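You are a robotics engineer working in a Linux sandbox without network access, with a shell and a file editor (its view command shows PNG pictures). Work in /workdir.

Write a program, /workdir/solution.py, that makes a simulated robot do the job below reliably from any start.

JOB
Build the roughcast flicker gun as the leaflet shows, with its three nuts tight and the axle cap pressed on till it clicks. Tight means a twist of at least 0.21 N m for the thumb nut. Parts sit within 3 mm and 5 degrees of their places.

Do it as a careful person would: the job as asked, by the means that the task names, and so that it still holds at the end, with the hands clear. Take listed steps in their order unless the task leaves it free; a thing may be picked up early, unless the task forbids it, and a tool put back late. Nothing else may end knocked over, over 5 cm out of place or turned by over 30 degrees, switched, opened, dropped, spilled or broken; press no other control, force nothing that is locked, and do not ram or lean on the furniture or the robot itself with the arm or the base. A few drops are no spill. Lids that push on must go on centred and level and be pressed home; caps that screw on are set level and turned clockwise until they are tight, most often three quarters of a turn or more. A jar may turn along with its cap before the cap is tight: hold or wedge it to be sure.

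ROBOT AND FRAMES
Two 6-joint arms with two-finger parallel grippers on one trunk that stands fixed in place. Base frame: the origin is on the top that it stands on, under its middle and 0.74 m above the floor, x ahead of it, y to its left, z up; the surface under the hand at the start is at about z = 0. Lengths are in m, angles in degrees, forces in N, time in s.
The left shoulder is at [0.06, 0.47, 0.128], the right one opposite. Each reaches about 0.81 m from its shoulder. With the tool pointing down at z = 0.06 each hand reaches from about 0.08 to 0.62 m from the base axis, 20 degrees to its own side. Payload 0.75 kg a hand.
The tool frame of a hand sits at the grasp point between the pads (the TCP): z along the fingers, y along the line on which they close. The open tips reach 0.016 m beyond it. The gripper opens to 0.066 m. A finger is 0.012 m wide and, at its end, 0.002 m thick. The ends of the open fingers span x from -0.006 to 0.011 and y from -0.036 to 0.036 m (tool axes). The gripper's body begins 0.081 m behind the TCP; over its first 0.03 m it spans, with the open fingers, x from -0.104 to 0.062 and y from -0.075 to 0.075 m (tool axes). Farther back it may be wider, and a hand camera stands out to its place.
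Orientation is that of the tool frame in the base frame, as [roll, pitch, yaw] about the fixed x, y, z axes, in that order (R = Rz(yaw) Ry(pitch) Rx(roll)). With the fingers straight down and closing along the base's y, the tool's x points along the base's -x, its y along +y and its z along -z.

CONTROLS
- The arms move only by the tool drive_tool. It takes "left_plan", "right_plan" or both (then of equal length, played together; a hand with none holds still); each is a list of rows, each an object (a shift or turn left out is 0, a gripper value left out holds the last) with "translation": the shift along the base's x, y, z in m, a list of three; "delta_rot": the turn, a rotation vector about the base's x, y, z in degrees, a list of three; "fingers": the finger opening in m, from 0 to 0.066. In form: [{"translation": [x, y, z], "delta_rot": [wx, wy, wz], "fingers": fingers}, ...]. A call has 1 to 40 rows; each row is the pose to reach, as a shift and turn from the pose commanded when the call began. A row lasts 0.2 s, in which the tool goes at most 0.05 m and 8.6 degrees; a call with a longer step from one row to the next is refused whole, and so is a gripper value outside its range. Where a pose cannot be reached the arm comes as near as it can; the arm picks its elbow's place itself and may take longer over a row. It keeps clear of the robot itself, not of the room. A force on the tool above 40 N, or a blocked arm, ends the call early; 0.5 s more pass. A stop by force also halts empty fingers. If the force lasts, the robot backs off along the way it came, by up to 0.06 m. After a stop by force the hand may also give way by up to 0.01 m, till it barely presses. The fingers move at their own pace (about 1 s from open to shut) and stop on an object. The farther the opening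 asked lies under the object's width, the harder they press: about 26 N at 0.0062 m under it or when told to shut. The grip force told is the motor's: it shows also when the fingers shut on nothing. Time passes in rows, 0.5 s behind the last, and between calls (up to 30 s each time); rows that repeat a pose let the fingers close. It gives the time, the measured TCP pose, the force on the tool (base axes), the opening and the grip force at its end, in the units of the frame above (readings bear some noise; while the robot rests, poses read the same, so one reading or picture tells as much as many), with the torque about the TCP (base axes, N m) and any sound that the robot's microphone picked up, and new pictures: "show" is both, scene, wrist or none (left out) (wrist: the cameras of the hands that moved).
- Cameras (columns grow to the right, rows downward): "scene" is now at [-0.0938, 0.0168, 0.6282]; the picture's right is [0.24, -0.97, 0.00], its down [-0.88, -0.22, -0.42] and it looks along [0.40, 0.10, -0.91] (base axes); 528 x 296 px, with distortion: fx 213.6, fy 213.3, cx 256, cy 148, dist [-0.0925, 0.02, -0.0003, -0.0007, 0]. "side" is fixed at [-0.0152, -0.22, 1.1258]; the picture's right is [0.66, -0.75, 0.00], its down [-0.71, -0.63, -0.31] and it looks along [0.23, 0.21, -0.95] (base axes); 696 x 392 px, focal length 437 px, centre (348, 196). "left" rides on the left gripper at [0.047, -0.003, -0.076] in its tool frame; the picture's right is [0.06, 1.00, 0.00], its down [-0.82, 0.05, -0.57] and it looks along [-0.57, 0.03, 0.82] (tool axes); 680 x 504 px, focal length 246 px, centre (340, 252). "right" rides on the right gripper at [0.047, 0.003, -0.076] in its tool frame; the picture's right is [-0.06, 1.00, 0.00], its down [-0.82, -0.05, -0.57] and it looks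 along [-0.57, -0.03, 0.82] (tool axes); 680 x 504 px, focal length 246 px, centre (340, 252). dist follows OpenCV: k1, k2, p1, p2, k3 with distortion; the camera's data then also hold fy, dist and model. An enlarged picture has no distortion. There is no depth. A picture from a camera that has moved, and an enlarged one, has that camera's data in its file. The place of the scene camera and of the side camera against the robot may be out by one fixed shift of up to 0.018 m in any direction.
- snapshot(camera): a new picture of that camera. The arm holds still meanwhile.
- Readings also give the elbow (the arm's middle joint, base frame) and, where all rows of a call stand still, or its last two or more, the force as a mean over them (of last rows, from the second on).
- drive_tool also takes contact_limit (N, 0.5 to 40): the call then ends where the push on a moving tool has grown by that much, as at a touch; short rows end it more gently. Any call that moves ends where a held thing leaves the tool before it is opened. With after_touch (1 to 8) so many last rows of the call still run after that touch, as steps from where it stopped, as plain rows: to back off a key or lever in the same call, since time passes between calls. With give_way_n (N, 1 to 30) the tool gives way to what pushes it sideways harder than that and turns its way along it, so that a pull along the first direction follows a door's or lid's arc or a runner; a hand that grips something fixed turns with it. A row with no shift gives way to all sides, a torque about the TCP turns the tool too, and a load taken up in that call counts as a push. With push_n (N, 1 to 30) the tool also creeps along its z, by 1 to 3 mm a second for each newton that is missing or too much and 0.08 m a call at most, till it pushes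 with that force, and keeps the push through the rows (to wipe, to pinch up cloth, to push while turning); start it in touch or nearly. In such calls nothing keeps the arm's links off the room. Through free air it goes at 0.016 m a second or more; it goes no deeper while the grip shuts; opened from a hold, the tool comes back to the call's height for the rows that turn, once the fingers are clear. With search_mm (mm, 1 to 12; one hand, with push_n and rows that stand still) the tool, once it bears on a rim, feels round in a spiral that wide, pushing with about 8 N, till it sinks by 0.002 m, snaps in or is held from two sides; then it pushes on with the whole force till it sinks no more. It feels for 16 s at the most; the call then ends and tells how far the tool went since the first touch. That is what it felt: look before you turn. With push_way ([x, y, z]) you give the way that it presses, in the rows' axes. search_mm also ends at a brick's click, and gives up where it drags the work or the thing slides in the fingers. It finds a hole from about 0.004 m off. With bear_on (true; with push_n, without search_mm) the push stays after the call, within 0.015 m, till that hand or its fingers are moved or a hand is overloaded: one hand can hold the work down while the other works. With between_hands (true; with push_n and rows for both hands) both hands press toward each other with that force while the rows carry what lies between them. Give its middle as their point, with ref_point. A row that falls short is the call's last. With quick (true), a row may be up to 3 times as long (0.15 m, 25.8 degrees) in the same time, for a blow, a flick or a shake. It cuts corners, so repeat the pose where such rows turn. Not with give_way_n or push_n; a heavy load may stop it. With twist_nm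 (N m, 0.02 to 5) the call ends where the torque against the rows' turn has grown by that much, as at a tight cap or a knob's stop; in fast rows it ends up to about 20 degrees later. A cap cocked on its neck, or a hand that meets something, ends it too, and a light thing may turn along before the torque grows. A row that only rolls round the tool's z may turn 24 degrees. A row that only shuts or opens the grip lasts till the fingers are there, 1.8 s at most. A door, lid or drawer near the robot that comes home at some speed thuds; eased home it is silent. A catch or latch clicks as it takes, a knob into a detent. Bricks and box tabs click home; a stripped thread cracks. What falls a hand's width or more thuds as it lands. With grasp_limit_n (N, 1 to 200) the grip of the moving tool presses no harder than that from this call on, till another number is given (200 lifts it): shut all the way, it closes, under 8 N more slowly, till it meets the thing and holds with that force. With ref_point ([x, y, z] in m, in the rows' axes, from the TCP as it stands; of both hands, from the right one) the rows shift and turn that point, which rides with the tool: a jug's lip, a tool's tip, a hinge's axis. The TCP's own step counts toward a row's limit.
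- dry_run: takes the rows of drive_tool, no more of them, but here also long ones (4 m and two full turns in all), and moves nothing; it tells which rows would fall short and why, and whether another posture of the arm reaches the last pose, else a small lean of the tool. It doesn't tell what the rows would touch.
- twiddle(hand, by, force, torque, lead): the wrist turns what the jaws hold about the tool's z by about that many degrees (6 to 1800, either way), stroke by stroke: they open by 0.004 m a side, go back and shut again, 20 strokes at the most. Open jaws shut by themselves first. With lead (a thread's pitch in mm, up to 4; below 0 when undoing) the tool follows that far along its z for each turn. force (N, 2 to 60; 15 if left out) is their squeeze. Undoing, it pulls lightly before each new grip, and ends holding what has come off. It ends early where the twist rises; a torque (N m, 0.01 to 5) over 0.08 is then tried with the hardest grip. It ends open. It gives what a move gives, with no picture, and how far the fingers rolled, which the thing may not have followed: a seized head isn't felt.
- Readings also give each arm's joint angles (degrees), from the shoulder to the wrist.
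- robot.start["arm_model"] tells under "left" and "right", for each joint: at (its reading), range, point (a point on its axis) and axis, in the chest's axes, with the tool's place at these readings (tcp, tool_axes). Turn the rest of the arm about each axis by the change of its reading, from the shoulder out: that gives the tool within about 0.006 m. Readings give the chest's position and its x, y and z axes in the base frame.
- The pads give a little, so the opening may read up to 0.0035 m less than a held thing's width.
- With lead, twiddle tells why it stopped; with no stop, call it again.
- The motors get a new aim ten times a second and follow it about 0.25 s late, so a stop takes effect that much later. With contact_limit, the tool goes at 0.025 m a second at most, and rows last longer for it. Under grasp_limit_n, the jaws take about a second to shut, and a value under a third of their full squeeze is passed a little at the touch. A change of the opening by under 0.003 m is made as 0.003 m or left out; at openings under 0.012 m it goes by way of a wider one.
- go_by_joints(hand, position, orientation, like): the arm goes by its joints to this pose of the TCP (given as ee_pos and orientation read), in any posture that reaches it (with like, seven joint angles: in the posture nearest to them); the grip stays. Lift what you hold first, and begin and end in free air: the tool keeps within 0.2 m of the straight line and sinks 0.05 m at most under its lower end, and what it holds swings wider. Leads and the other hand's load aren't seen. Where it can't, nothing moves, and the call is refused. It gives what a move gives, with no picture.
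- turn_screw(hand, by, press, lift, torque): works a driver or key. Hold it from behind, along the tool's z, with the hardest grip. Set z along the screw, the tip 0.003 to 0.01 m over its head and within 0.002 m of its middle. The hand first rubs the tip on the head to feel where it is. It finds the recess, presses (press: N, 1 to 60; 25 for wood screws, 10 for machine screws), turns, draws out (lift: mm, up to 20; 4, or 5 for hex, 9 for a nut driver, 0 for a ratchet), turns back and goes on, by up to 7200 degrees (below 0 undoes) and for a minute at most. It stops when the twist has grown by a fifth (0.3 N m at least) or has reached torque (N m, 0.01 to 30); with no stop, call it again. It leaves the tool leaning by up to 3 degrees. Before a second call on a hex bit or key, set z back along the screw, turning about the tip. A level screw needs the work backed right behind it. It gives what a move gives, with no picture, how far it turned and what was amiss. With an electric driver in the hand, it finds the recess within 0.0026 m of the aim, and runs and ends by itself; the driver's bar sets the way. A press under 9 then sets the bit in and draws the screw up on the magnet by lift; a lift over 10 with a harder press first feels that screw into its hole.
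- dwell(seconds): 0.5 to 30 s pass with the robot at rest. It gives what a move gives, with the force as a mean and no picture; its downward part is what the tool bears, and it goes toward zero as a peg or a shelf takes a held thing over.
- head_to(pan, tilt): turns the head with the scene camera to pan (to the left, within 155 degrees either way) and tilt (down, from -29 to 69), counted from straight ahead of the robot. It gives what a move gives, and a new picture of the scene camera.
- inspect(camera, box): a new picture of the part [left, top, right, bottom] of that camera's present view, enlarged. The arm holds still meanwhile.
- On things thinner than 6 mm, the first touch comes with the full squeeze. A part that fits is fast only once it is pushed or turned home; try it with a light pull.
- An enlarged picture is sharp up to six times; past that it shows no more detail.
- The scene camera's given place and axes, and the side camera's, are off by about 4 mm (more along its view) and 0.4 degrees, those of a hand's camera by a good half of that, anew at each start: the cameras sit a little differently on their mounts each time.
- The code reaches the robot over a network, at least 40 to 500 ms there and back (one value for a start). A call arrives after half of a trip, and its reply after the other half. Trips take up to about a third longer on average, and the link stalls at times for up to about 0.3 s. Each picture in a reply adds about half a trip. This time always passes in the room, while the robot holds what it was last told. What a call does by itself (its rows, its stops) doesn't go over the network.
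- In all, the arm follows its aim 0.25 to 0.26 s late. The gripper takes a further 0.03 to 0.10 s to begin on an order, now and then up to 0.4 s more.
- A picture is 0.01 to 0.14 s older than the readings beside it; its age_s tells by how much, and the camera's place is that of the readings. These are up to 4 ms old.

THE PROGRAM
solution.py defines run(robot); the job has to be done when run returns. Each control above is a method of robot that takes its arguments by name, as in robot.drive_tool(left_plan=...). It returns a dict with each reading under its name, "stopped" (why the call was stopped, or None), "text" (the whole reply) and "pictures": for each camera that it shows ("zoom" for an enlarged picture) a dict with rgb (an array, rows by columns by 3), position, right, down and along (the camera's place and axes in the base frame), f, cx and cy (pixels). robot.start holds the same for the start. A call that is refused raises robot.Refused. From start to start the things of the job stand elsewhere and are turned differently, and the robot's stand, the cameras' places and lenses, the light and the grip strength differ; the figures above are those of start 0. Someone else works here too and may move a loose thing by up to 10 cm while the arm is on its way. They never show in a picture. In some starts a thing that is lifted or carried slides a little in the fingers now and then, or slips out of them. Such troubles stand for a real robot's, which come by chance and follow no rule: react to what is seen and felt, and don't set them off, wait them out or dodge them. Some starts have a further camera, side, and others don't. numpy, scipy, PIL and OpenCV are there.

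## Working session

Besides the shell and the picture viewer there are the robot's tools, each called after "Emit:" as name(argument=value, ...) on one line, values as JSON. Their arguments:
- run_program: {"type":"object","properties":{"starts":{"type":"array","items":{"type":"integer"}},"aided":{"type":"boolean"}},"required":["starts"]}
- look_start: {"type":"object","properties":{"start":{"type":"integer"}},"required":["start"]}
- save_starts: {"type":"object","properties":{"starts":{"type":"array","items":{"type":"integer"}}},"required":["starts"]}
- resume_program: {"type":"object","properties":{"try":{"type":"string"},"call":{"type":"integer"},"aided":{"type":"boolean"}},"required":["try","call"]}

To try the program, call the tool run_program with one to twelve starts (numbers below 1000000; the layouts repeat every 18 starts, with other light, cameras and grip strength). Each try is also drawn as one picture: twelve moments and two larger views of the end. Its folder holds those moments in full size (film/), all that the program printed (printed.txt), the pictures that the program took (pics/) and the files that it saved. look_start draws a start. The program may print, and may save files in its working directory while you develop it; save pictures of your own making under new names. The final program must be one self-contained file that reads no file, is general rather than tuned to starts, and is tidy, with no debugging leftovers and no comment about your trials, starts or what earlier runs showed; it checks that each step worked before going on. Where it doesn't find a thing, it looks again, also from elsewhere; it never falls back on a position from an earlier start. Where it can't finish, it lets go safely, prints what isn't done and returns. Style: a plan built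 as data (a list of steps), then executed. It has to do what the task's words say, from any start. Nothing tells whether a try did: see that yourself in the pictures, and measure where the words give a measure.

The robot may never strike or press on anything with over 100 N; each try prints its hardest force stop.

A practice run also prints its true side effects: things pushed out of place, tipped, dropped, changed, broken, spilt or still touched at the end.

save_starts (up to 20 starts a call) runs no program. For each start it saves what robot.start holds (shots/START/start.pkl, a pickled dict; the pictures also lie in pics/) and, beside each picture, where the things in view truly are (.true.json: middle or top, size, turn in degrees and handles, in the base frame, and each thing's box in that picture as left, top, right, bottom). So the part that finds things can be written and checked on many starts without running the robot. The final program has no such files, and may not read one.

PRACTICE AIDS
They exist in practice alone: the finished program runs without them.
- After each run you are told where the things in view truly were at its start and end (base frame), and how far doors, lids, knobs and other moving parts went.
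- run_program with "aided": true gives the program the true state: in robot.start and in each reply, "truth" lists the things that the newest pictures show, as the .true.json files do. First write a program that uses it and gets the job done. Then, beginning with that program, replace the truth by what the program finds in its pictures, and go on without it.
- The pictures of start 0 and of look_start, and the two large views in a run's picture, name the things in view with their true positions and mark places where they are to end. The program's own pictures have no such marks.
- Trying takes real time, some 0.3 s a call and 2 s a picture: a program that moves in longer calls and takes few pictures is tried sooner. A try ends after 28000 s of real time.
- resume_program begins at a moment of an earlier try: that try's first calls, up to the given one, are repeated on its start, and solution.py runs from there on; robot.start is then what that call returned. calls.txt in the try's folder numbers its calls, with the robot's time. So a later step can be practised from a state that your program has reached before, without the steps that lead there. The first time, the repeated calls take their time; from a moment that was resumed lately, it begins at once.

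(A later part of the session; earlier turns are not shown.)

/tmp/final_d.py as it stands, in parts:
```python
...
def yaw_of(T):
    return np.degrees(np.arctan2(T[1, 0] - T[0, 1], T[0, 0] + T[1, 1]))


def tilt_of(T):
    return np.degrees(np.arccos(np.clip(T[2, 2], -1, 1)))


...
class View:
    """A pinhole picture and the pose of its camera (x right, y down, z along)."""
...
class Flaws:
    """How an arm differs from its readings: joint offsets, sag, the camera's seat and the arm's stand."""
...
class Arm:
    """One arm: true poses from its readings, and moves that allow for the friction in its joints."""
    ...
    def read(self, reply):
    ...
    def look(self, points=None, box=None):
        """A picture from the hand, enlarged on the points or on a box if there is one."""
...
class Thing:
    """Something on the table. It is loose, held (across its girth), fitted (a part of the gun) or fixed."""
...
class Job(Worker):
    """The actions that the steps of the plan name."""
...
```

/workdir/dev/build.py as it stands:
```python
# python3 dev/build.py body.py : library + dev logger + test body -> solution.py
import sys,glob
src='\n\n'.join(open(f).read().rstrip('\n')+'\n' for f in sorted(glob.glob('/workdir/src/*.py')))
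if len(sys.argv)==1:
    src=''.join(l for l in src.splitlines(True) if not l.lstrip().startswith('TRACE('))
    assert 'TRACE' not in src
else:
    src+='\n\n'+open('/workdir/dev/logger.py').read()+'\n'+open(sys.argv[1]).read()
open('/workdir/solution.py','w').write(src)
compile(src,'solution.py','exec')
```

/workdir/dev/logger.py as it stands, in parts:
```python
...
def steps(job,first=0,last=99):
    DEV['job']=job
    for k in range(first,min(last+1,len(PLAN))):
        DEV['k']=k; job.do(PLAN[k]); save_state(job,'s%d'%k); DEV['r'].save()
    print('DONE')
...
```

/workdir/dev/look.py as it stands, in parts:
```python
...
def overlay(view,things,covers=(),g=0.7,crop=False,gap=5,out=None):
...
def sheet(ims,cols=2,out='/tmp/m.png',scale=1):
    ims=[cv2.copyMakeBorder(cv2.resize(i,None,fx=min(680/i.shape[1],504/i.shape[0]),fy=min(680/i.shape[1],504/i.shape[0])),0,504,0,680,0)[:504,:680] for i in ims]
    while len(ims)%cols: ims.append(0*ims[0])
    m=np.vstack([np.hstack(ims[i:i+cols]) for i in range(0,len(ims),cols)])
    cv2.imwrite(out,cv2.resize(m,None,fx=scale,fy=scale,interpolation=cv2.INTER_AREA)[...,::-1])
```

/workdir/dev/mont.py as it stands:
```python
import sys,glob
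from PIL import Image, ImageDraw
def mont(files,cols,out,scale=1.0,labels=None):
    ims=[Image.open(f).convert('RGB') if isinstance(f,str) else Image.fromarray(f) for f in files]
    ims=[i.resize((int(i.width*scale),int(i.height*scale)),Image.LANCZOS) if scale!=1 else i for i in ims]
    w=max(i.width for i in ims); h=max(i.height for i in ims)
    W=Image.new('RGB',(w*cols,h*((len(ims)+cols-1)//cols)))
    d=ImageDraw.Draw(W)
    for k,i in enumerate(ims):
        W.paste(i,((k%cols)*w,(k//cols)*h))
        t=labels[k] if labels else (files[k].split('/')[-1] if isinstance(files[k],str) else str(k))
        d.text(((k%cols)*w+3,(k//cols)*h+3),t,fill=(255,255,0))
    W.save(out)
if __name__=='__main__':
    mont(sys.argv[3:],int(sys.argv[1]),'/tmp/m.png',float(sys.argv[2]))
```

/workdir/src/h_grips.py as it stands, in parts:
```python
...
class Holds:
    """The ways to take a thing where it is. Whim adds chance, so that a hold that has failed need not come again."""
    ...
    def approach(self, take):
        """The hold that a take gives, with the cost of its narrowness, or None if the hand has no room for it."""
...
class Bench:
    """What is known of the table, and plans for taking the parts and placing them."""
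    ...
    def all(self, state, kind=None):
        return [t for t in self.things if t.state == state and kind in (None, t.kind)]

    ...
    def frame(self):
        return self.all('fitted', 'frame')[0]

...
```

Emit:
run_program(starts=[123,124,125,126,127,128,129,130,131,132,133,134])

```text
start 123: the program ran to its end; ended at 1411 s after 867 calls; force stops 0; side effects: none; picture: runs/058_start123/film.png
truly, at the start (base frame, m): flicker gun frame middle [0.341, 0.043, 0.085], turned -84.0 degrees; square shaft middle [0.315, 0.46, 0.092], turned -90.0 degrees; spring comb wheel middle [0.262, 0.242, 0.009], turned -91.0 degrees; nylon spacer middle [0.47, -0.399, 0.006], turned -111.0 degrees; spring comb wheel middle [0.065, 0.315, 0.009], turned 92.0 degrees; nylon spacer middle [0.148, -0.144, 0.006], turned 126.0 degrees; spring comb wheel middle [0.254, -0.14, 0.009], turned -82.0 degrees; nylon spacer middle [0.098, -0.275, 0.006], turned 105.0 degrees; spring comb wheel middle [0.316, -0.457, 0.009], turned -5.0 degrees; flicker bar middle [0.38, 0.46, 0.07], turned -90.0 degrees; wooden carrying handle middle [0.563, 0.36, 0.056], turned -178.0 degrees; curved hood middle [0.426, -0.259, 0.056], turned -97.0 degrees; upper side plate middle [0.423, 0.281, 0.013], turned -91.0 degrees; crank middle [0.485, -0.007, 0.025], turned -90.0 degrees; thumb nut middle [0.192, 0.085, 0.007], turned -107.0 degrees; thumb nut middle [0.166, 0.218, 0.007], turned 22.0 degrees
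truly, at the end (base frame, m): flicker gun frame middle [0.348, 0.053, 0.085], turned -81.0 degrees; square shaft middle [0.346, 0.047, 0.082], turned -170.0 degrees; spring comb wheel middle [0.345, 0.047, 0.016], turned -80.0 degrees; nylon spacer middle [0.346, 0.047, 0.061], turned -64.0 degrees; spring comb wheel middle [0.346, 0.047, 0.106], turned -81.0 degrees; nylon spacer middle [0.346, 0.047, 0.031], turned 174.0 degrees; spring comb wheel middle [0.346, 0.047, 0.046], turned -81.0 degrees; nylon spacer middle [0.345, 0.047, 0.091], turned -156.0 degrees; spring comb wheel middle [0.346, 0.047, 0.076], turned 100.0 degrees; flicker bar middle [0.366, -0.01, 0.06], turned -158.0 degrees; wooden carrying handle middle [0.406, 0.142, 0.06], turned 152.0 degrees; curved hood middle [0.346, 0.036, 0.06], turned -81.0 degrees; upper side plate middle [0.348, 0.053, 0.13], turned -80.0 degrees; crank middle [0.352, 0.015, 0.167], turned -80.0 degrees; thumb nut middle [0.418, 0.039, 0.128], turned -142.0 degrees; thumb nut middle [0.406, 0.142, 0.128], turned 108.0 degrees
tighten the first nut: it bears 0.34 N m
tighten the second nut: the nut slid out of the fingers
tighten the second nut: the nut slid out of the fingers
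tighten the second nut: it bears 0.44 N m
tighten the third nut: it bears 0.35 N m
The flicker gun is built.

start 124: the program ran to its end; ended at 1598 s after 879 calls; force stops 0; side effects: none; picture: runs/058_start124/film.png
truly, at the start (base frame, m): flicker gun frame middle [0.337, 0.031, 0.085], turned -91.0 degrees; square shaft middle [0.315, 0.46, 0.092], turned -90.0 degrees; spring comb wheel middle [0.101, 0.137, 0.009], turned 18.0 degrees; nylon spacer middle [0.3, -0.174, 0.006], turned -85.0 degrees; spring comb wheel middle [0.257, 0.29, 0.009], turned 82.0 degrees; nylon spacer middle [0.433, -0.274, 0.006], turned 94.0 degrees; spring comb wheel middle [0.119, -0.147, 0.009], turned 9.0 degrees; nylon spacer middle [0.233, -0.111, 0.006], turned -21.0 degrees; spring comb wheel middle [0.288, -0.315, 0.009], turned 128.0 degrees; flicker bar middle [0.38, 0.46, 0.07], turned -90.0 degrees; wooden carrying handle middle [0.531, 0.483, 0.056], turned 34.0 degrees; curved hood middle [0.563, -0.359, 0.056], turned 87.0 degrees; upper side plate middle [0.439, 0.29, 0.013], turned -90.0 degrees; crank middle [0.468, -0.057, 0.025], turned -101.0 degrees; thumb nut middle [0.356, -0.137, 0.007], turned 117.0 degrees; thumb nut middle [0.161, -0.01, 0.007], turned 43.0 degrees
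truly, at the end (base frame, m): flicker gun frame middle [0.331, 0.03, 0.085], turned -85.0 degrees; square shaft middle [0.328, 0.025, 0.082], turned -174.0 degrees; spring comb wheel middle [0.328, 0.025, 0.046], turned 6.0 degrees; nylon spacer middle [0.328, 0.025, 0.061], turned -85.0 degrees; spring comb wheel middle [0.328, 0.024, 0.016], turned 95.0 degrees; nylon spacer middle [0.328, 0.025, 0.031], turned 123.0 degrees; spring comb wheel middle [0.328, 0.025, 0.076], turned 6.0 degrees; nylon spacer middle [0.327, 0.025, 0.091], turned 49.0 degrees; spring comb wheel middle [0.328, 0.025, 0.106], turned -85.0 degrees; flicker bar middle [0.345, -0.033, 0.06], turned -160.0 degrees; wooden carrying handle middle [0.395, 0.116, 0.06], turned -17.0 degrees; curved hood middle [0.328, 0.014, 0.06], turned -85.0 degrees; upper side plate middle [0.332, 0.031, 0.13], turned -85.0 degrees; crank middle [0.331, -0.007, 0.167], turned -85.0 degrees; thumb nut middle [0.261, -0.062, 0.128], turned -144.0 degrees; thumb nut middle [0.395, 0.116, 0.128], turned 139.0 degrees
tighten the first nut: it bears 0.34 N m
tighten the second nut: the nut slid out of the fingers
tighten the second nut: it bears 0.33 N m
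tighten the third nut: the nut slid out of the fingers
tighten the third nut: it bears 0.42 N m
The flicker gun is built.

start 125: the program ran to its end; ended at 1306 s after 767 calls; force stops 0; side effects: none; picture: runs/058_start125/film.png
truly, at the start (base frame, m): flicker gun frame middle [0.34, 0.039, 0.085], turned -93.0 degrees; square shaft middle [0.315, 0.46, 0.092], turned -90.0 degrees; spring comb wheel middle [0.262, 0.257, 0.009], turned -91.0 degrees; nylon spacer middle [0.191, -0.186, 0.006], turned -14.0 degrees; spring comb wheel middle [0.215, 0.454, 0.009], turned -163.0 degrees; nylon spacer middle [0.168, -0.381, 0.006], turned 103.0 degrees; spring comb wheel middle [0.292, -0.138, 0.009], turned -98.0 degrees; nylon spacer middle [0.398, -0.151, 0.006], turned 125.0 degrees; spring comb wheel middle [0.265, -0.27, 0.009], turned -90.0 degrees; flicker bar middle [0.38, 0.46, 0.07], turned -90.0 degrees; wooden carrying handle middle [0.341, 0.534, 0.056], turned -57.0 degrees; curved hood middle [0.538, -0.419, 0.056], turned -106.0 degrees; upper side plate middle [0.433, 0.284, 0.013], turned -92.0 degrees; crank middle [0.478, 0.076, 0.025], turned -98.0 degrees; thumb nut middle [0.111, 0.025, 0.007], turned -159.0 degrees; thumb nut middle [0.142, 0.187, 0.007], turned -18.0 degrees
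truly, at the end (base frame, m): flicker gun frame middle [0.339, 0.041, 0.085], turned -92.0 degrees; square shaft middle [0.335, 0.036, 0.082], turned 178.0 degrees; spring comb wheel middle [0.335, 0.036, 0.016], turned -92.0 degrees; nylon spacer middle [0.335, 0.035, 0.061], turned -121.0 degrees; spring comb wheel middle [0.335, 0.036, 0.106], turned -92.0 degrees; spring comb wheel middle [0.335, 0.036, 0.046], turned -92.0 degrees; spring comb wheel middle [0.334, 0.036, 0.076], turned 178.0 degrees; flicker bar middle [0.345, -0.023, 0.06], turned -168.0 degrees; wooden carrying handle middle [0.412, 0.118, 0.06], turned 154.0 degrees; curved hood middle [0.333, 0.025, 0.06], turned -92.0 degrees; upper side plate middle [0.338, 0.04, 0.13], turned -92.0 degrees; crank middle [0.334, 0.004, 0.167], turned -92.0 degrees; thumb nut middle [0.405, 0.014, 0.128], turned -106.0 degrees; thumb nut middle [0.413, 0.118, 0.128], turned -79.0 degrees; thumb nut middle [0.259, -0.042, 0.128], turned -115.0 degrees; axle cap middle [0.335, 0.036, 0.168], turned -127.0 degrees
tighten the first nut: it bears 0.35 N m
tighten the second nut: it bears 0.41 N m
tighten the third nut: it bears 0.32 N m
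The flicker gun is built.

start 126: the program ran to its end; ended at 1554 s after 896 calls; force stops 0; side effects: none; picture: runs/058_start126/film.png
truly, at the start (base frame, m): flicker gun frame middle [0.3, 0.055, 0.085], turned -80.0 degrees; square shaft middle [0.265, 0.46, 0.092], turned -90.0 degrees; spring comb wheel middle [0.014, 0.123, 0.009], turned -3.0 degrees; nylon spacer middle [0.026, -0.197, 0.006], turned 177.0 degrees; spring comb wheel middle [0.18, 0.32, 0.009], turned -14.0 degrees; nylon spacer middle [0.353, -0.371, 0.006], turned 126.0 degrees; spring comb wheel middle [0.115, -0.074, 0.009], turned 174.0 degrees; nylon spacer middle [0.609, -0.384, 0.006], turned 81.0 degrees; spring comb wheel middle [0.219, -0.25, 0.009], turned -98.0 degrees; flicker bar middle [0.33, 0.46, 0.07], turned -90.0 degrees; wooden carrying handle middle [0.378, 0.436, 0.07], turned 104.0 degrees; curved hood middle [0.379, -0.23, 0.056], turned -90.0 degrees; upper side plate middle [0.38, 0.294, 0.013], turned -94.0 degrees; crank middle [0.439, 0.008, 0.025], turned -86.0 degrees; thumb nut middle [0.146, 0.095, 0.007], turned 65.0 degrees; thumb nut middle [0.236, -0.146, 0.007], turned -145.0 degrees
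truly, at the end (base frame, m): flicker gun frame middle [0.298, 0.057, 0.085], turned -79.0 degrees; square shaft middle [0.295, 0.051, 0.082], turned -169.0 degrees; spring comb wheel middle [0.295, 0.051, 0.046], turned 11.0 degrees; nylon spacer middle [0.295, 0.051, 0.091], turned 55.0 degrees; spring comb wheel middle [0.295, 0.051, 0.106], turned 101.0 degrees; nylon spacer middle [0.296, 0.051, 0.061], turned 55.0 degrees; spring comb wheel middle [0.295, 0.051, 0.016], turned -169.0 degrees; nylon spacer middle [0.295, 0.052, 0.031], turned 117.0 degrees; spring comb wheel middle [0.296, 0.051, 0.076], turned -79.0 degrees; flicker bar middle [0.319, -0.005, 0.06], turned -154.0 degrees; wooden carrying handle middle [0.353, 0.149, 0.06], turned 63.0 degrees; curved hood middle [0.296, 0.04, 0.06], turned -79.0 degrees; upper side plate middle [0.298, 0.058, 0.13], turned -79.0 degrees; crank middle [0.301, 0.019, 0.167], turned -79.0 degrees; thumb nut middle [0.353, 0.149, 0.128], turned -139.0 degrees; thumb nut middle [0.238, -0.042, 0.128], turned 94.0 degrees
tighten the first nut: it bears 0.34 N m
tighten the second nut: it bears 0.34 N m
tighten the third nut: it bears 0.41 N m
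The flicker gun is built.

start 127: the program ran to its end; ended at 1415 s after 890 calls; force stops 0; side effects: none; picture: runs/058_start127/film.png
truly, at the start (base frame, m): flicker gun frame middle [0.363, 0.04, 0.085], turned -88.0 degrees; square shaft middle [0.315, 0.46, 0.092], turned -90.0 degrees; spring comb wheel middle [0.258, 0.217, 0.009], turned -96.0 degrees; nylon spacer middle [0.124, -0.203, 0.006], turned 155.0 degrees; spring comb wheel middle [0.246, 0.35, 0.009], turned 165.0 degrees; nylon spacer middle [0.429, -0.234, 0.006], turned 82.0 degrees; spring comb wheel middle [0.185, -0.096, 0.009], turned -103.0 degrees; nylon spacer middle [0.39, -0.335, 0.006], turned -120.0 degrees; spring comb wheel middle [0.257, -0.243, 0.009], turned 72.0 degrees; flicker bar middle [0.38, 0.46, 0.07], turned -90.0 degrees; wooden carrying handle middle [0.356, 0.526, 0.056], turned 104.0 degrees; curved hood middle [0.543, -0.376, 0.056], turned -94.0 degrees; upper side plate middle [0.423, 0.304, 0.013], turned -90.0 degrees; crank middle [0.489, 0.078, 0.025], turned -93.0 degrees; thumb nut middle [0.151, 0.197, 0.007], turned -74.0 degrees; thumb nut middle [0.221, 0.07, 0.007], turned 148.0 degrees
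truly, at the end (base frame, m): flicker gun frame middle [0.366, 0.041, 0.085], turned -91.0 degrees; square shaft middle [0.362, 0.036, 0.082], turned -177.0 degrees; spring comb wheel middle [0.362, 0.035, 0.016], turned -177.0 degrees; nylon spacer middle [0.362, 0.036, 0.031], turned 178.0 degrees; spring comb wheel middle [0.362, 0.036, 0.076], turned 179.0 degrees; nylon spacer middle [0.363, 0.036, 0.061], turned 90.0 degrees; spring comb wheel middle [0.362, 0.035, 0.046], turned -91.0 degrees; nylon spacer middle [0.362, 0.035, 0.091], turned -106.0 degrees; spring comb wheel middle [0.362, 0.036, 0.106], turned 89.0 degrees; flicker bar middle [0.373, -0.024, 0.06], turned -174.0 degrees; wooden carrying handle middle [0.439, 0.119, 0.06], turned 21.0 degrees; curved hood middle [0.36, 0.025, 0.06], turned -91.0 degrees; upper side plate middle [0.367, 0.04, 0.13], turned -91.0 degrees; crank middle [0.363, 0.003, 0.167], turned -88.0 degrees; thumb nut middle [0.439, 0.119, 0.128], turned -105.0 degrees; thumb nut middle [0.433, 0.015, 0.128], turned 118.0 degrees
first wheel: the left hand lost what it held
tighten the first nut: it bears 0.32 N m
tighten the second nut: it bears 0.38 N m
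tighten the third nut: it bears 0.34 N m
The flicker gun is built.

start 128: the program ran to its end; ended at 1438 s after 810 calls; force stops 0; side effects: none; picture: runs/058_start128/film.png
truly, at the start (base frame, m): flicker gun frame middle [0.342, 0.035, 0.085], turned -88.0 degrees; square shaft middle [0.315, 0.46, 0.092], turned -90.0 degrees; spring comb wheel middle [0.318, 0.218, 0.009], turned -99.0 degrees; nylon spacer middle [0.101, -0.015, 0.006], turned 160.0 degrees; spring comb wheel middle [0.184, 0.29, 0.009], turned -104.0 degrees; nylon spacer middle [0.072, -0.26, 0.006], turned 67.0 degrees; spring comb wheel middle [0.244, -0.142, 0.009], turned -93.0 degrees; nylon spacer middle [0.47, -0.435, 0.006], turned -68.0 degrees; spring comb wheel middle [0.268, -0.323, 0.009], turned -88.0 degrees; flicker bar middle [0.38, 0.46, 0.07], turned -90.0 degrees; wooden carrying handle middle [0.427, 0.54, 0.056], turned -144.0 degrees; curved hood middle [0.423, -0.281, 0.056], turned -84.0 degrees; upper side plate middle [0.558, 0.365, 0.013], turned -105.0 degrees; crank middle [0.481, 0.072, 0.025], turned -83.0 degrees; thumb nut middle [0.112, 0.144, 0.007], turned 163.0 degrees; thumb nut middle [0.12, 0.085, 0.007], turned 92.0 degrees
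truly, at the end (base frame, m): flicker gun frame middle [0.344, 0.038, 0.085], turned -89.0 degrees; square shaft middle [0.34, 0.032, 0.082], turned -179.0 degrees; spring comb wheel middle [0.34, 0.032, 0.016], turned -89.0 degrees; spring comb wheel middle [0.34, 0.033, 0.046], turned 1.0 degrees; curved hood middle [0.339, 0.022, 0.06], turned -89.0 degrees; upper side plate middle [0.344, 0.038, 0.13], turned -89.0 degrees; crank middle [0.341, 0.001, 0.167], turned -89.0 degrees; thumb nut middle [0.412, 0.014, 0.128], turned 98.0 degrees; thumb nut middle [0.414, 0.118, 0.128], turned 45.0 degrees; thumb nut middle [0.268, -0.049, 0.128], turned 38.0 degrees; axle cap middle [0.34, 0.032, 0.168], turned -20.0 degrees; long plaster leaf middle [0.305, -0.56, 0.01], turned 0.0 degrees; long plaster leaf middle [0.445, -0.56, 0.01], turned 0.0 degrees; long plaster leaf middle [0.305, -0.63, 0.01], turned 0.0 degrees; long plaster leaf middle [0.445, -0.63, 0.01], turned 0.0 degrees; long plaster leaf middle [0.305, -0.7, 0.01], turned 0.0 degrees
tighten the first nut: it bears 0.33 N m
tighten the second nut: it bears 0.44 N m
tighten the third nut: it bears 0.33 N m
The flicker gun is built.

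start 129: the program ran to its end; ended at 1355 s after 783 calls; force stops 0; side effects: none; picture: runs/058_start129/film.png
truly, at the start (base frame, m): flicker gun frame middle [0.342, 0.025, 0.085], turned -85.0 degrees; square shaft middle [0.315, 0.46, 0.092], turned -90.0 degrees; spring comb wheel middle [0.258, 0.214, 0.009], turned -94.0 degrees; nylon spacer middle [0.131, -0.364, 0.006], turned -49.0 degrees; spring comb wheel middle [0.226, 0.354, 0.009], turned -82.0 degrees; nylon spacer middle [0.291, -0.444, 0.006], turned -7.0 degrees; spring comb wheel middle [0.157, -0.123, 0.009], turned -13.0 degrees; nylon spacer middle [0.569, -0.319, 0.006], turned -82.0 degrees; spring comb wheel middle [0.174, -0.258, 0.009], turned 95.0 degrees; flicker bar middle [0.38, 0.46, 0.07], turned -90.0 degrees; wooden carrying handle middle [0.373, 0.503, 0.056], turned -58.0 degrees; curved hood middle [0.398, -0.268, 0.056], turned 76.0 degrees; upper side plate middle [0.439, 0.29, 0.013], turned -90.0 degrees; crank middle [0.492, 0.026, 0.025], turned -98.0 degrees; thumb nut middle [0.173, 0.082, 0.007], turned -8.0 degrees; thumb nut middle [0.163, 0.176, 0.007], turned 97.0 degrees
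truly, at the end (base frame, m): flicker gun frame middle [0.341, 0.026, 0.085], turned -85.0 degrees; square shaft middle [0.338, 0.02, 0.082], turned -175.0 degrees; spring comb wheel middle [0.338, 0.02, 0.038], turned -85.0 degrees; nylon spacer middle [0.131, -0.364, 0.006], turned -49.0 degrees; spring comb wheel middle [0.338, 0.02, 0.074], turned -85.0 degrees; nylon spacer middle [0.291, -0.444, 0.006], turned -7.0 degrees; spring comb wheel middle [0.338, 0.02, 0.056], turned 5.0 degrees; nylon spacer middle [0.569, -0.319, 0.006], turned -82.0 degrees; spring comb wheel middle [0.206, -0.081, 0.009], turned 48.0 degrees; flicker bar middle [0.38, 0.46, 0.07], turned -90.0 degrees; wooden carrying handle middle [0.373, 0.503, 0.056], turned -58.0 degrees; curved hood middle [0.398, -0.268, 0.056], turned 76.0 degrees; upper side plate middle [0.439, 0.29, 0.013], turned -90.0 degrees; crank middle [0.346, -0.029, 0.017], turned -130.0 degrees; thumb nut middle [0.173, 0.082, 0.007], turned -8.0 degrees; thumb nut middle [0.163, 0.176, 0.007], turned 97.0 degrees
bring the crank within reach: the left hand lost what it held
first wheel: the wheel hangs above its seat
first wheel: the wheel hangs above its seat
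first wheel: the wheel hangs above its seat
first wheel: the wheel hangs above its seat
first wheel: the wheel hangs above its seat
first wheel: the wheel hangs above its seat
first wheel: the wheel hangs above its seat
first wheel: the wheel hangs above its seat
first wheel: the wheel hangs above its seat
first wheel: the wheel hangs above its seat
first wheel: the wheel hangs above its seat
first wheel: the wheel hangs above its seat
first wheel: the wheel hangs above its seat
first wheel: there is no way to take it
first wheel: the hand does not get to the wheel
first wheel: the hand does not get to the wheel
Stopped at "first wheel": it failed 16 times. Not done: first wheel, first spacer, second wheel, second spacer, third wheel, third spacer, fourth wheel, handle, flicker bar, hood, upper plate, set on the first nut, tighten the first nut, set on the second nut, tighten the second nut, set on the third nut, tighten the third nut, crank, axle cap, press the cap home, take the hands away.

start 130: the program ran to its end; ended at 1540 s after 870 calls; force stops 0; side effects: none; picture: runs/058_start130/film.png
truly, at the start (base frame, m): flicker gun frame middle [0.343, 0.041, 0.085], turned -93.0 degrees; square shaft middle [0.315, 0.46, 0.092], turned -90.0 degrees; spring comb wheel middle [0.265, 0.22, 0.009], turned -90.0 degrees; nylon spacer middle [0.285, -0.311, 0.006], turned -5.0 degrees; spring comb wheel middle [0.204, 0.359, 0.009], turned -31.0 degrees; nylon spacer middle [0.429, -0.371, 0.006], turned 31.0 degrees; spring comb wheel middle [0.245, -0.151, 0.009], turned -87.0 degrees; nylon spacer middle [0.603, -0.286, 0.006], turned -96.0 degrees; spring comb wheel middle [0.172, -0.273, 0.009], turned 86.0 degrees; flicker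 bar middle [0.38, 0.46, 0.07], turned -90.0 degrees; wooden carrying handle middle [0.573, 0.292, 0.056], turned 170.0 degrees; curved hood middle [0.425, -0.237, 0.056], turned -86.0 degrees; upper side plate middle [0.439, 0.291, 0.013], turned -90.0 degrees; crank middle [0.485, -0.055, 0.025], turned -95.0 degrees; thumb nut middle [0.176, 0.094, 0.007], turned 1.0 degrees; thumb nut middle [0.155, 0.037, 0.007], turned -144.0 degrees
truly, at the end (base frame, m): flicker gun frame middle [0.344, 0.042, 0.085], turned -93.0 degrees; square shaft middle [0.339, 0.036, 0.082], turned 178.0 degrees; spring comb wheel middle [0.339, 0.036, 0.016], turned -92.0 degrees; nylon spacer middle [0.339, 0.036, 0.061], turned 30.0 degrees; spring comb wheel middle [0.339, 0.036, 0.106], turned 177.0 degrees; nylon spacer middle [0.34, 0.036, 0.031], turned -28.0 degrees; spring comb wheel middle [0.339, 0.036, 0.046], turned -92.0 degrees; nylon spacer middle [0.34, 0.036, 0.091], turned -49.0 degrees; spring comb wheel middle [0.34, 0.036, 0.076], turned 87.0 degrees; flicker bar middle [0.348, -0.023, 0.06], turned -167.0 degrees; wooden carrying handle middle [0.418, 0.118, 0.06], turned 156.0 degrees; curved hood middle [0.338, 0.026, 0.06], turned -93.0 degrees; upper side plate middle [0.344, 0.042, 0.13], turned -93.0 degrees; crank middle [0.338, 0.004, 0.167], turned -92.0 degrees; thumb nut middle [0.262, -0.04, 0.128], turned 13.0 degrees; thumb nut middle [0.419, 0.117, 0.128], turned 163.0 degrees
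tighten the first nut: it bears 0.32 N m
tighten the second nut: it bears 0.38 N m
tighten the third nut: it bears 0.33 N m
The flicker gun is built.

start 131: the program ran to its end; ended at 1419 s after 949 calls; force stops 0; side effects: none; picture: runs/058_start131/film.png
truly, at the start (base frame, m): flicker gun frame middle [0.357, 0.043, 0.085], turned -85.0 degrees; square shaft middle [0.315, 0.46, 0.092], turned -90.0 degrees; spring comb wheel middle [0.226, 0.229, 0.009], turned -88.0 degrees; nylon spacer middle [0.342, -0.471, 0.006], turned -41.0 degrees; spring comb wheel middle [0.097, 0.266, 0.009], turned -1.0 degrees; nylon spacer middle [0.08, -0.261, 0.006], turned -97.0 degrees; spring comb wheel middle [0.238, -0.145, 0.009], turned -99.0 degrees; nylon spacer middle [0.424, -0.358, 0.006], turned 70.0 degrees; spring comb wheel middle [0.264, -0.286, 0.009], turned -91.0 degrees; flicker bar middle [0.38, 0.46, 0.07], turned -90.0 degrees; wooden carrying handle middle [0.301, 0.353, 0.056], turned -158.0 degrees; curved hood middle [0.412, -0.161, 0.056], turned -89.0 degrees; upper side plate middle [0.428, 0.277, 0.013], turned -90.0 degrees; crank middle [0.498, 0.023, 0.025], turned -88.0 degrees; thumb nut middle [0.137, 0.169, 0.007], turned -35.0 degrees; thumb nut middle [0.194, 0.05, 0.007], turned -61.0 degrees
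truly, at the end (base frame, m): flicker gun frame middle [0.365, 0.049, 0.085], turned -88.0 degrees; square shaft middle [0.361, 0.044, 0.082], turned -178.0 degrees; spring comb wheel middle [0.361, 0.044, 0.016], turned -88.0 degrees; nylon spacer middle [0.361, 0.044, 0.061], turned -104.0 degrees; spring comb wheel middle [0.361, 0.044, 0.076], turned -88.0 degrees; nylon spacer middle [0.361, 0.045, 0.091], turned 150.0 degrees; spring comb wheel middle [0.361, 0.044, 0.046], turned -88.0 degrees; nylon spacer middle [0.361, 0.044, 0.031], turned 130.0 degrees; spring comb wheel middle [0.362, 0.044, 0.106], turned -88.0 degrees; flicker bar middle [0.375, -0.015, 0.06], turned -162.0 degrees; wooden carrying handle middle [0.434, 0.131, 0.06], turned -167.0 degrees; curved hood middle [0.361, 0.034, 0.06], turned -88.0 degrees; upper side plate middle [0.366, 0.05, 0.13], turned -88.0 degrees; crank middle [0.362, 0.012, 0.167], turned -89.0 degrees; thumb nut middle [0.434, 0.131, 0.128], turned 9.0 degrees; thumb nut middle [0.433, 0.027, 0.128], turned -69.0 degrees
bring the crank within reach: the crank is not where it was
tighten the first nut: the nut slid out of the fingers
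tighten the first nut: it bears 0.28 N m
tighten the second nut: it bears 0.36 N m
tighten the third nut: it bears 0.52 N m
The flicker gun is built.

start 132: the program ran to its end; ended at 1560 s after 856 calls; force stops 0; side effects: none; picture: runs/058_start132/film.png
truly, at the start (base frame, m): flicker gun frame middle [0.335, 0.044, 0.085], turned -82.0 degrees; square shaft middle [0.315, 0.46, 0.092], turned -90.0 degrees; spring comb wheel middle [0.213, 0.225, 0.009], turned -89.0 degrees; nylon spacer middle [0.181, -0.328, 0.006], turned -60.0 degrees; spring comb wheel middle [0.217, 0.382, 0.009], turned -160.0 degrees; nylon spacer middle [0.397, -0.383, 0.006], turned -135.0 degrees; spring comb wheel middle [0.086, -0.111, 0.009], turned -4.0 degrees; nylon spacer middle [0.156, -0.222, 0.006], turned -100.0 degrees; spring comb wheel middle [0.589, -0.324, 0.009], turned 98.0 degrees; flicker bar middle [0.38, 0.46, 0.07], turned -90.0 degrees; wooden carrying handle middle [0.259, 0.511, 0.056], turned 159.0 degrees; curved hood middle [0.357, -0.211, 0.056], turned 179.0 degrees; upper side plate middle [0.439, 0.29, 0.013], turned -90.0 degrees; crank middle [0.496, 0.0, 0.025], turned -85.0 degrees; thumb nut middle [0.077, 0.022, 0.007], turned 4.0 degrees; thumb nut middle [0.19, 0.082, 0.007], turned 126.0 degrees
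truly, at the end (base frame, m): flicker gun frame middle [0.326, 0.038, 0.085], turned -77.0 degrees; square shaft middle [0.324, 0.032, 0.082], turned -167.0 degrees; spring comb wheel middle [0.324, 0.032, 0.016], turned -78.0 degrees; nylon spacer middle [0.324, 0.033, 0.091], turned 88.0 degrees; spring comb wheel middle [0.324, 0.032, 0.106], turned -78.0 degrees; nylon spacer middle [0.324, 0.032, 0.031], turned -104.0 degrees; spring comb wheel middle [0.324, 0.032, 0.046], turned 13.0 degrees; nylon spacer middle [0.324, 0.032, 0.061], turned 162.0 degrees; spring comb wheel middle [0.324, 0.032, 0.076], turned -167.0 degrees; flicker bar middle [0.348, -0.023, 0.06], turned -175.0 degrees; wooden carrying handle middle [0.378, 0.132, 0.06], turned 99.0 degrees; curved hood middle [0.325, 0.021, 0.06], turned -77.0 degrees; upper side plate middle [0.326, 0.037, 0.13], turned -77.0 degrees; crank middle [0.332, 0.001, 0.167], turned -77.0 degrees; thumb nut middle [0.27, -0.062, 0.128], turned 138.0 degrees; thumb nut middle [0.397, 0.029, 0.128], turned 115.0 degrees
flicker bar: the left hand lost what it held
tighten the first nut: it bears 0.44 N m
tighten the second nut: it bears 0.46 N m
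tighten the third nut: the nut slid out of the fingers
tighten the third nut: it bears 0.36 N m
The flicker gun is built.

start 133: the program ran to its end; ended at 1481 s after 820 calls; force stops 1, the hardest at 41 N; side effects: none; picture: runs/058_start133/film.png
truly, at the start (base frame, m): flicker gun frame middle [0.277, 0.042, 0.085], turned -93.0 degrees; square shaft middle [0.265, 0.46, 0.092], turned -90.0 degrees; spring comb wheel middle [0.209, 0.224, 0.009], turned -86.0 degrees; nylon spacer middle [0.091, -0.14, 0.006], turned -39.0 degrees; spring comb wheel middle [0.191, 0.351, 0.009], turned -171.0 degrees; nylon spacer middle [0.277, -0.383, 0.006], turned 128.0 degrees; spring comb wheel middle [0.215, -0.14, 0.009], turned -90.0 degrees; nylon spacer middle [0.378, -0.488, 0.006], turned 69.0 degrees; spring comb wheel middle [0.176, -0.273, 0.009], turned 169.0 degrees; flicker bar middle [0.33, 0.46, 0.07], turned -90.0 degrees; wooden carrying handle middle [0.193, 0.442, 0.056], turned -49.0 degrees; curved hood middle [0.365, -0.222, 0.056], turned -91.0 degrees; upper side plate middle [0.383, 0.278, 0.013], turned -92.0 degrees; crank middle [0.438, 0.01, 0.025], turned -93.0 degrees; thumb nut middle [0.109, -0.026, 0.007], turned 151.0 degrees; thumb nut middle [0.011, -0.11, 0.007], turned 110.0 degrees
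truly, at the end (base frame, m): flicker gun frame middle [0.273, 0.048, 0.085], turned -96.0 degrees; square shaft middle [0.269, 0.043, 0.082], turned 174.0 degrees; spring comb wheel middle [0.269, 0.043, 0.016], turned -96.0 degrees; nylon spacer middle [0.269, 0.043, 0.031], turned -21.0 degrees; spring comb wheel middle [0.269, 0.043, 0.106], turned 84.0 degrees; nylon spacer middle [0.268, 0.043, 0.091], turned 69.0 degrees; spring comb wheel middle [0.268, 0.043, 0.046], turned -96.0 degrees; nylon spacer middle [0.269, 0.044, 0.061], turned 139.0 degrees; spring comb wheel middle [0.268, 0.043, 0.076], turned 174.0 degrees; flicker bar middle [0.274, -0.016, 0.06], turned -171.0 degrees; wooden carrying handle middle [0.353, 0.12, 0.06], turned 107.0 degrees; curved hood middle [0.265, 0.033, 0.06], turned -96.0 degrees; upper side plate middle [0.274, 0.048, 0.13], turned -96.0 degrees; crank middle [0.265, 0.011, 0.167], turned -96.0 degrees; thumb nut middle [0.187, -0.029, 0.128], turned 79.0 degrees; thumb nut middle [0.337, 0.017, 0.128], turned 177.0 degrees
third spacer: the right arm was stopped: stopped in row 3 (right hand): the force on the tool passed its limit at 41 N (the readings are from after the stop); the commanded pose is now the measured one
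tighten the first nut: it bears 0.46 N m
tighten the second nut: it bears 0.36 N m
tighten the third nut: the nut slid out of the fingers
tighten the third nut: it bears 0.34 N m
The flicker gun is built.

start 134: the program ran to its end; ended at 1395 s after 874 calls; force stops 0; side effects: none; picture: runs/058_start134/film.png
truly, at the start (base frame, m): flicker gun frame middle [0.36, 0.033, 0.085], turned -93.0 degrees; square shaft middle [0.315, 0.46, 0.092], turned -90.0 degrees; spring comb wheel middle [0.228, 0.222, 0.009], turned -77.0 degrees; nylon spacer middle [0.208, -0.239, 0.006], turned -77.0 degrees; spring comb wheel middle [0.08, 0.317, 0.009], turned -158.0 degrees; nylon spacer middle [0.103, -0.358, 0.006], turned 162.0 degrees; spring comb wheel middle [0.273, -0.141, 0.009], turned -86.0 degrees; nylon spacer middle [0.302, -0.295, 0.006], turned -91.0 degrees; spring comb wheel middle [0.094, -0.245, 0.009], turned -168.0 degrees; flicker bar middle [0.38, 0.46, 0.07], turned -90.0 degrees; wooden carrying handle middle [0.304, 0.551, 0.056], turned -102.0 degrees; curved hood middle [0.432, -0.204, 0.056], turned -88.0 degrees; upper side plate middle [0.429, 0.289, 0.013], turned -88.0 degrees; crank middle [0.498, 0.06, 0.025], turned -92.0 degrees; thumb nut middle [0.082, -0.115, 0.007], turned -46.0 degrees; thumb nut middle [0.122, 0.059, 0.007], turned 115.0 degrees
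truly, at the end (base frame, m): flicker gun frame middle [0.364, 0.035, 0.085], turned -95.0 degrees; square shaft middle [0.36, 0.03, 0.082], turned 179.0 degrees; spring comb wheel middle [0.36, 0.03, 0.016], turned -91.0 degrees; nylon spacer middle [0.36, 0.03, 0.031], turned 164.0 degrees; spring comb wheel middle [0.36, 0.03, 0.106], turned 85.0 degrees; nylon spacer middle [0.361, 0.03, 0.091], turned -68.0 degrees; spring comb wheel middle [0.36, 0.03, 0.046], turned -92.0 degrees; spring comb wheel middle [0.36, 0.03, 0.076], turned 175.0 degrees; flicker bar middle [0.367, -0.03, 0.06], turned -171.0 degrees; wooden carrying handle middle [0.442, 0.108, 0.06], turned 122.0 degrees; curved hood middle [0.358, 0.02, 0.06], turned -95.0 degrees; upper side plate middle [0.365, 0.036, 0.13], turned -95.0 degrees; crank middle [0.359, -0.002, 0.167], turned -92.0 degrees; thumb nut middle [0.28, -0.044, 0.128], turned 61.0 degrees; thumb nut middle [0.442, 0.108, 0.128], turned 31.0 degrees; thumb nut middle [0.429, 0.005, 0.128], turned -4.0 degrees
first wheel: the left hand lost what it held
tighten the first nut: it bears 0.34 N m
tighten the second nut: it bears 0.36 N m
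tighten the third nut: it bears 0.35 N m
The flicker gun is built.
```

View /workdir/runs/058_start129/film.png

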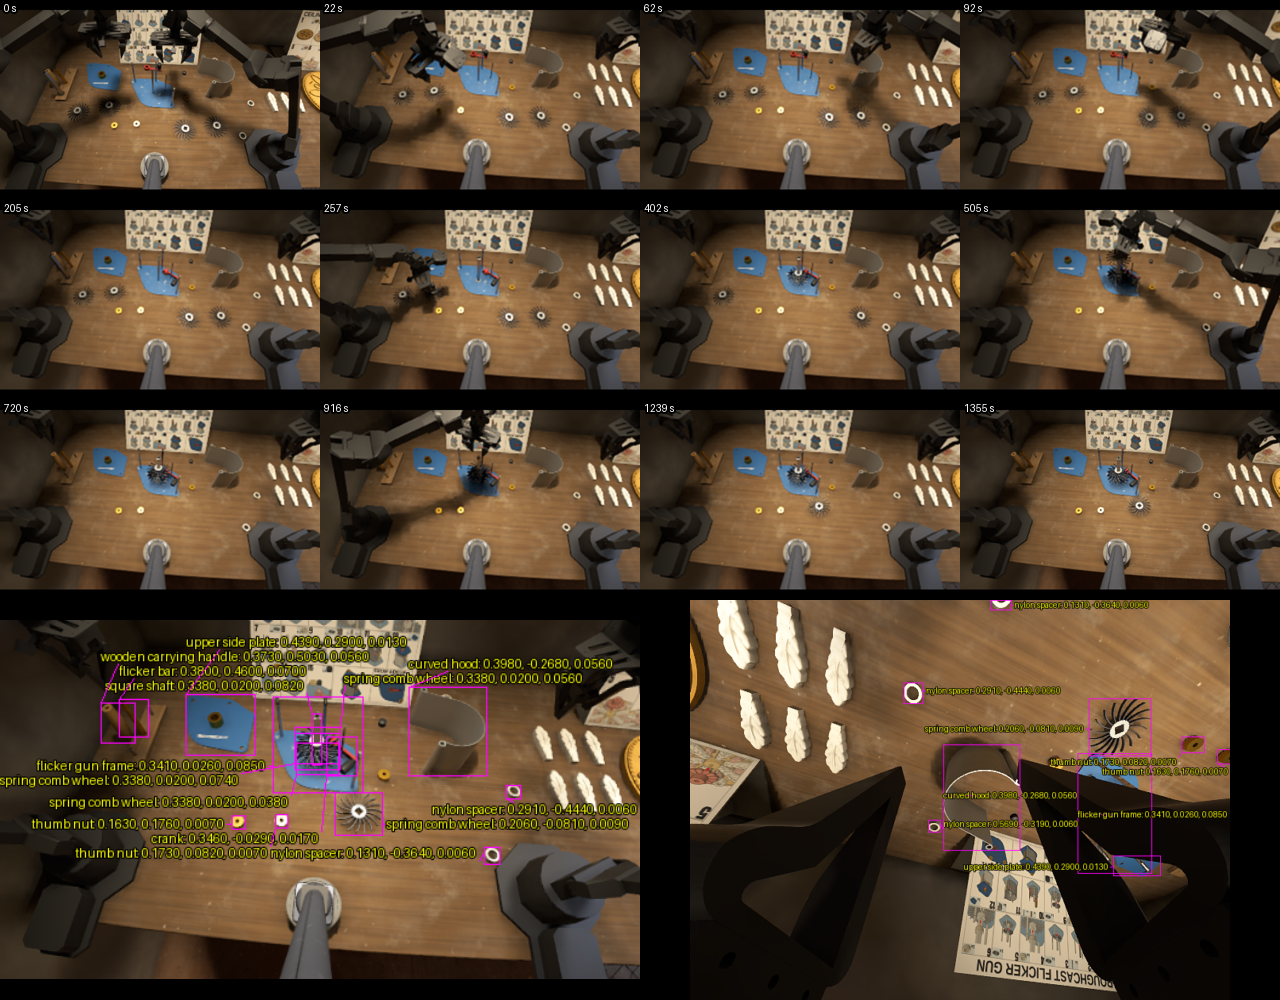

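```bash
cd /workdir && awk 'NR>70 && NR<150' runs/058_start129/calls.txt | tr '\n' ';' ; ls runs/058_start129/pics | grep png | sort -n | sed -n 38,75p | tr '\n' ' '
```

```text
71 102.1 s drive_tool;72 133.1 s drive_tool;73 134.1 s drive_tool;74 139.4 s drive_tool;75 139.4 s snapshot;76 139.7 s inspect;77 141.2 s drive_tool;78 142.6 s drive_tool;79 143.6 s drive_tool;80 145.2 s drive_tool;81 146.2 s drive_tool;82 147.5 s drive_tool;83 148.7 s drive_tool;84 150.5 s drive_tool;85 150.6 s snapshot;86 150.8 s inspect;87 165.4 s drive_tool;88 166.4 s drive_tool;89 167.2 s go_by_joints;90 172.1 s drive_tool;91 172.2 s inspect;92 172.4 s inspect;93 172.5 s inspect;94 172.6 s inspect;95 172.7 s inspect;96 172.8 s inspect;97 172.9 s inspect;98 173.0 s inspect;99 173.2 s inspect;100 173.3 s inspect;101 173.3 s inspect;102 173.5 s inspect;103 173.6 s inspect;104 173.7 s inspect;105 173.8 s inspect;106 173.9 s inspect;107 174.0 s inspect;108 205.4 s drive_tool;109 209.0 s drive_tool;110 209.0 s snapshot;111 209.4 s inspect;112 211.3 s drive_tool;113 212.7 s drive_tool;114 213.8 s drive_tool;115 215.6 s drive_tool;116 215.7 s snapshot;117 216.1 s inspect;118 216.7 s inspect;119 222.9 s drive_tool;120 223.0 s snapshot;121 223.3 s inspect;122 223.9 s inspect;123 225.7 s drive_tool;124 227.1 s drive_tool;125 228.2 s drive_tool;126 230.4 s drive_tool;127 231.4 s drive_tool;128 232.8 s drive_tool;129 234.0 s drive_tool;130 241.4 s drive_tool;131 242.4 s drive_tool;132 243.9 s drive_tool;133 244.0 s snapshot;134 244.2 s inspect;135 253.6 s drive_tool;136 256.7 s drive_tool;137 256.8 s snapshot;138 257.0 s inspect;139 258.6 s drive_tool;140 259.9 s drive_tool;141 261.5 s drive_tool;142 263.3 s drive_tool;143 263.4 s snapshot;144 263.7 s inspect;145 264.2 s inspect;146 270.0 s drive_tool;147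 270.1 s snapshot;148 270.3 s inspect;149 270.8 s inspect;075_right.png 077_right.png 080_right.png 082_right.png 090_left.png 091_zoom.png 102_left.png 103_zoom.png 109_zoom.png 110_zoom.png 111_zoom.png 112_zoom.png 113_zoom.png 114_zoom.png 115_zoom.png 116_zoom.png 117_zoom.png 118_zoom.png 119_zoom.png 120_zoom.png 121_zoom.png 122_zoom.png 123_zoom.png 124_zoom.png 125_zoom.png 129_left.png 130_zoom.png 135_left.png 136_zoom.png 137_zoom.png 140_left.png 141_zoom.png 142_zoom.png 155_left.png 156_zoom.png 160_left.png 161_zoom.png 166_left.png 
```

```bash
cd /workdir && cat > /tmp/body.py <<'EOF'
def go(r):
    now=r.dwell(seconds=0.5)
    r.start=dict(now,pictures={s:r.snapshot(camera=s)['pictures'][s] for s in ('left','right')})
    job=Job(r); steps(job,0,4)
EOF
python3 dev/build.py /tmp/body.py && echo ok
```

```text
ok
```

Emit:
resume_program(try="058_start129", call=107, aided=true)

```text
start 129: the program ran to its end; ended at 278 s after 74 calls; force stops 0; side effects: none; picture: runs/059_start129/film.png
truly, at the start (base frame, m): flicker gun frame middle [0.342, 0.025, 0.085], turned -85.0 degrees; square shaft middle [0.315, 0.46, 0.092], turned -90.0 degrees; spring comb wheel middle [0.258, 0.214, 0.009], turned -94.0 degrees; nylon spacer middle [0.131, -0.364, 0.006], turned -49.0 degrees; spring comb wheel middle [0.226, 0.354, 0.009], turned -82.0 degrees; nylon spacer middle [0.291, -0.444, 0.006], turned -7.0 degrees; spring comb wheel middle [0.157, -0.123, 0.009], turned -13.0 degrees; nylon spacer middle [0.569, -0.319, 0.006], turned -82.0 degrees; spring comb wheel middle [0.174, -0.258, 0.009], turned 95.0 degrees; flicker bar middle [0.38, 0.46, 0.07], turned -90.0 degrees; wooden carrying handle middle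 [0.373, 0.503, 0.056], turned -58.0 degrees; curved hood middle [0.398, -0.268, 0.056], turned 76.0 degrees; upper side plate middle [0.439, 0.29, 0.013], turned -90.0 degrees; crank middle [0.492, 0.026, 0.025], turned -98.0 degrees; thumb nut middle [0.173, 0.082, 0.007], turned -8.0 degrees; thumb nut middle [0.163, 0.176, 0.007], turned 97.0 degrees
truly, at the end (base frame, m): flicker gun frame middle [0.342, 0.025, 0.085], turned -85.0 degrees; square shaft middle [0.315, 0.46, 0.092], turned -90.0 degrees; spring comb wheel middle [0.258, 0.214, 0.009], turned -94.0 degrees; nylon spacer middle [0.131, -0.364, 0.006], turned -49.0 degrees; spring comb wheel middle [0.226, 0.354, 0.009], turned -82.0 degrees; nylon spacer middle [0.291, -0.444, 0.006], turned -7.0 degrees; spring comb wheel middle [0.157, -0.123, 0.009], turned -13.0 degrees; nylon spacer middle [0.569, -0.319, 0.006], turned -82.0 degrees; spring comb wheel middle [0.174, -0.258, 0.009], turned 95.0 degrees; flicker bar middle [0.38, 0.46, 0.07], turned -90.0 degrees; wooden carrying handle middle [0.373, 0.503, 0.056], turned -58.0 degrees; curved hood middle [0.398, -0.268, 0.056], turned 76.0 degrees; upper side plate middle [0.439, 0.29, 0.013], turned -90.0 degrees; crank middle [0.349, -0.03, 0.017], turned -122.0 degrees; thumb nut middle [0.173, 0.082, 0.007], turned -8.0 degrees; thumb nut middle [0.163, 0.176, 0.007], turned 97.0 degrees
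DONE
wall 127 cpu 76 calls 74
```

```bash
cd /workdir && cat runs/059_start129/trace.txt | cut -c1-900; cat > /tmp/d1.py <<'EOF'
exec(open('/workdir/dev/look.py').read())
import gzip
def load(path):
    d=pickle.load(gzip.open(path,'rb'))
    arms=[]
    for s,v in d['arms'].items():
        a=Arm.__new__(Arm); a.flaws=Flaws(s,v.pop('values')); a.__dict__.update(v); arms.append(a)
    b=Bench(arms,[],d['walls'])
    for v in d['things']: t=Thing(v['kind'],v['pose']); t.__dict__.update(v); b.things.append(t)
    return b
def P(a): return '<%.1f %.1f %.1f y%.1f t%.1f>'%(*a[:3,3],yaw_of(a),tilt_of(a))
EOF
python3 - <<'EOF'
exec(open('/tmp/d1.py').read())
b=load('/workdir/runs/059_start129/state_s4.pkl')
d=pickle.load(open(sorted(glob.glob('/workdir/runs/059_start129/sights/*survey*'))[0],'rb'))
v=View(cv2.imdecode(d['view'][0],1),*d['view'][1:])
sheet([overlay(v,[t.body for t in b.things if t.kind in('frame','crank')],crop=True,gap=4)],1,'/tmp/m.png')
for t in b.all('loose','crank'):
    print(P(inv(b.frame.pose)@t.pose), inv(b.frame.pose)@t.pose)
    h=Holds(b,t); print(len(h.takes))
    r=[(tk,h.approach(tk)) for tk in h.takes]; r=[(a,x) for a,x in r if x]
    print(len(r))
    for a,x in sorted(r,key=lambda o:o[0].cost+o[1].cost)[:10]: print(a.arm.side,a.cost,x.cost,a.spec.width,a.spot,a.tilt)
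EOF
```

```text
74 278s survey#1 gone new (leaflet <535.7 -4.0 -0.1 y-0.0 t0.0>) (frame <339.4 20.4 -0.0 y-84.7 t0.0>) (plate <436.1 286.0 -0.0 y-90.1 t0.1>) (hood <394.4 -275.5 -0.0 y75.8 t0.0>) (rack <380.9 459.9 -0.0 y-90.0 t0.1>) (wheel <227.3 355.4 -0.0 y7.4 t0.0>) (wheel <259.5 215.2 -0.0 y-3.0 t0.0>) (wheel <175.1 -256.7 0.0 y3.7 t0.0>) (wheel <158.1 -121.4 -0.0 y-12.8 t0.0>) (spacer <292.4 -443.1 -0.0 y0.0 t0.0>) (spacer <132.3 -362.6 0.0 y-0.0 t0.0>) (shaft <315.9 460.4 14.0 y-0.5 t0.0>) (handle <374.2 503.7 -0.0 y-0.0 t0.0>) (bar <381.3 460.9 13.9 y0.0 t0.0>) (nut <309.0 -137.5 0.0 y2.5 t0.0>) (nut <164.4 176.9 0.0 y3.5 t0.0>) (nut <174.5 83.4 0.0 y-4.3 t0.0>) (cap <469.5 -139.0 -0.0 y-0.0 t0.0>) (crank <386.6 -15.5 19.3 y-125.2 t90.3>) missing ['spacer'] {'spacer': array([ 475.81, -614.98])}
74 278s STATE s0 74
74 278s STATE s1 74
74 278s STATE s2 74
74 278s STATE s3 74
74 278s STATE s4 74
<40.1 43.7 19.3 y-40.5 t90.3> [[ 0.8   0.05 -0.6  40.07]
 [-0.6  -0.04 -0.8  43.66]
 [-0.07  1.   -0.01 19.3 ]
 [ 0.    0.    0.    1.  ]]
380
0
```

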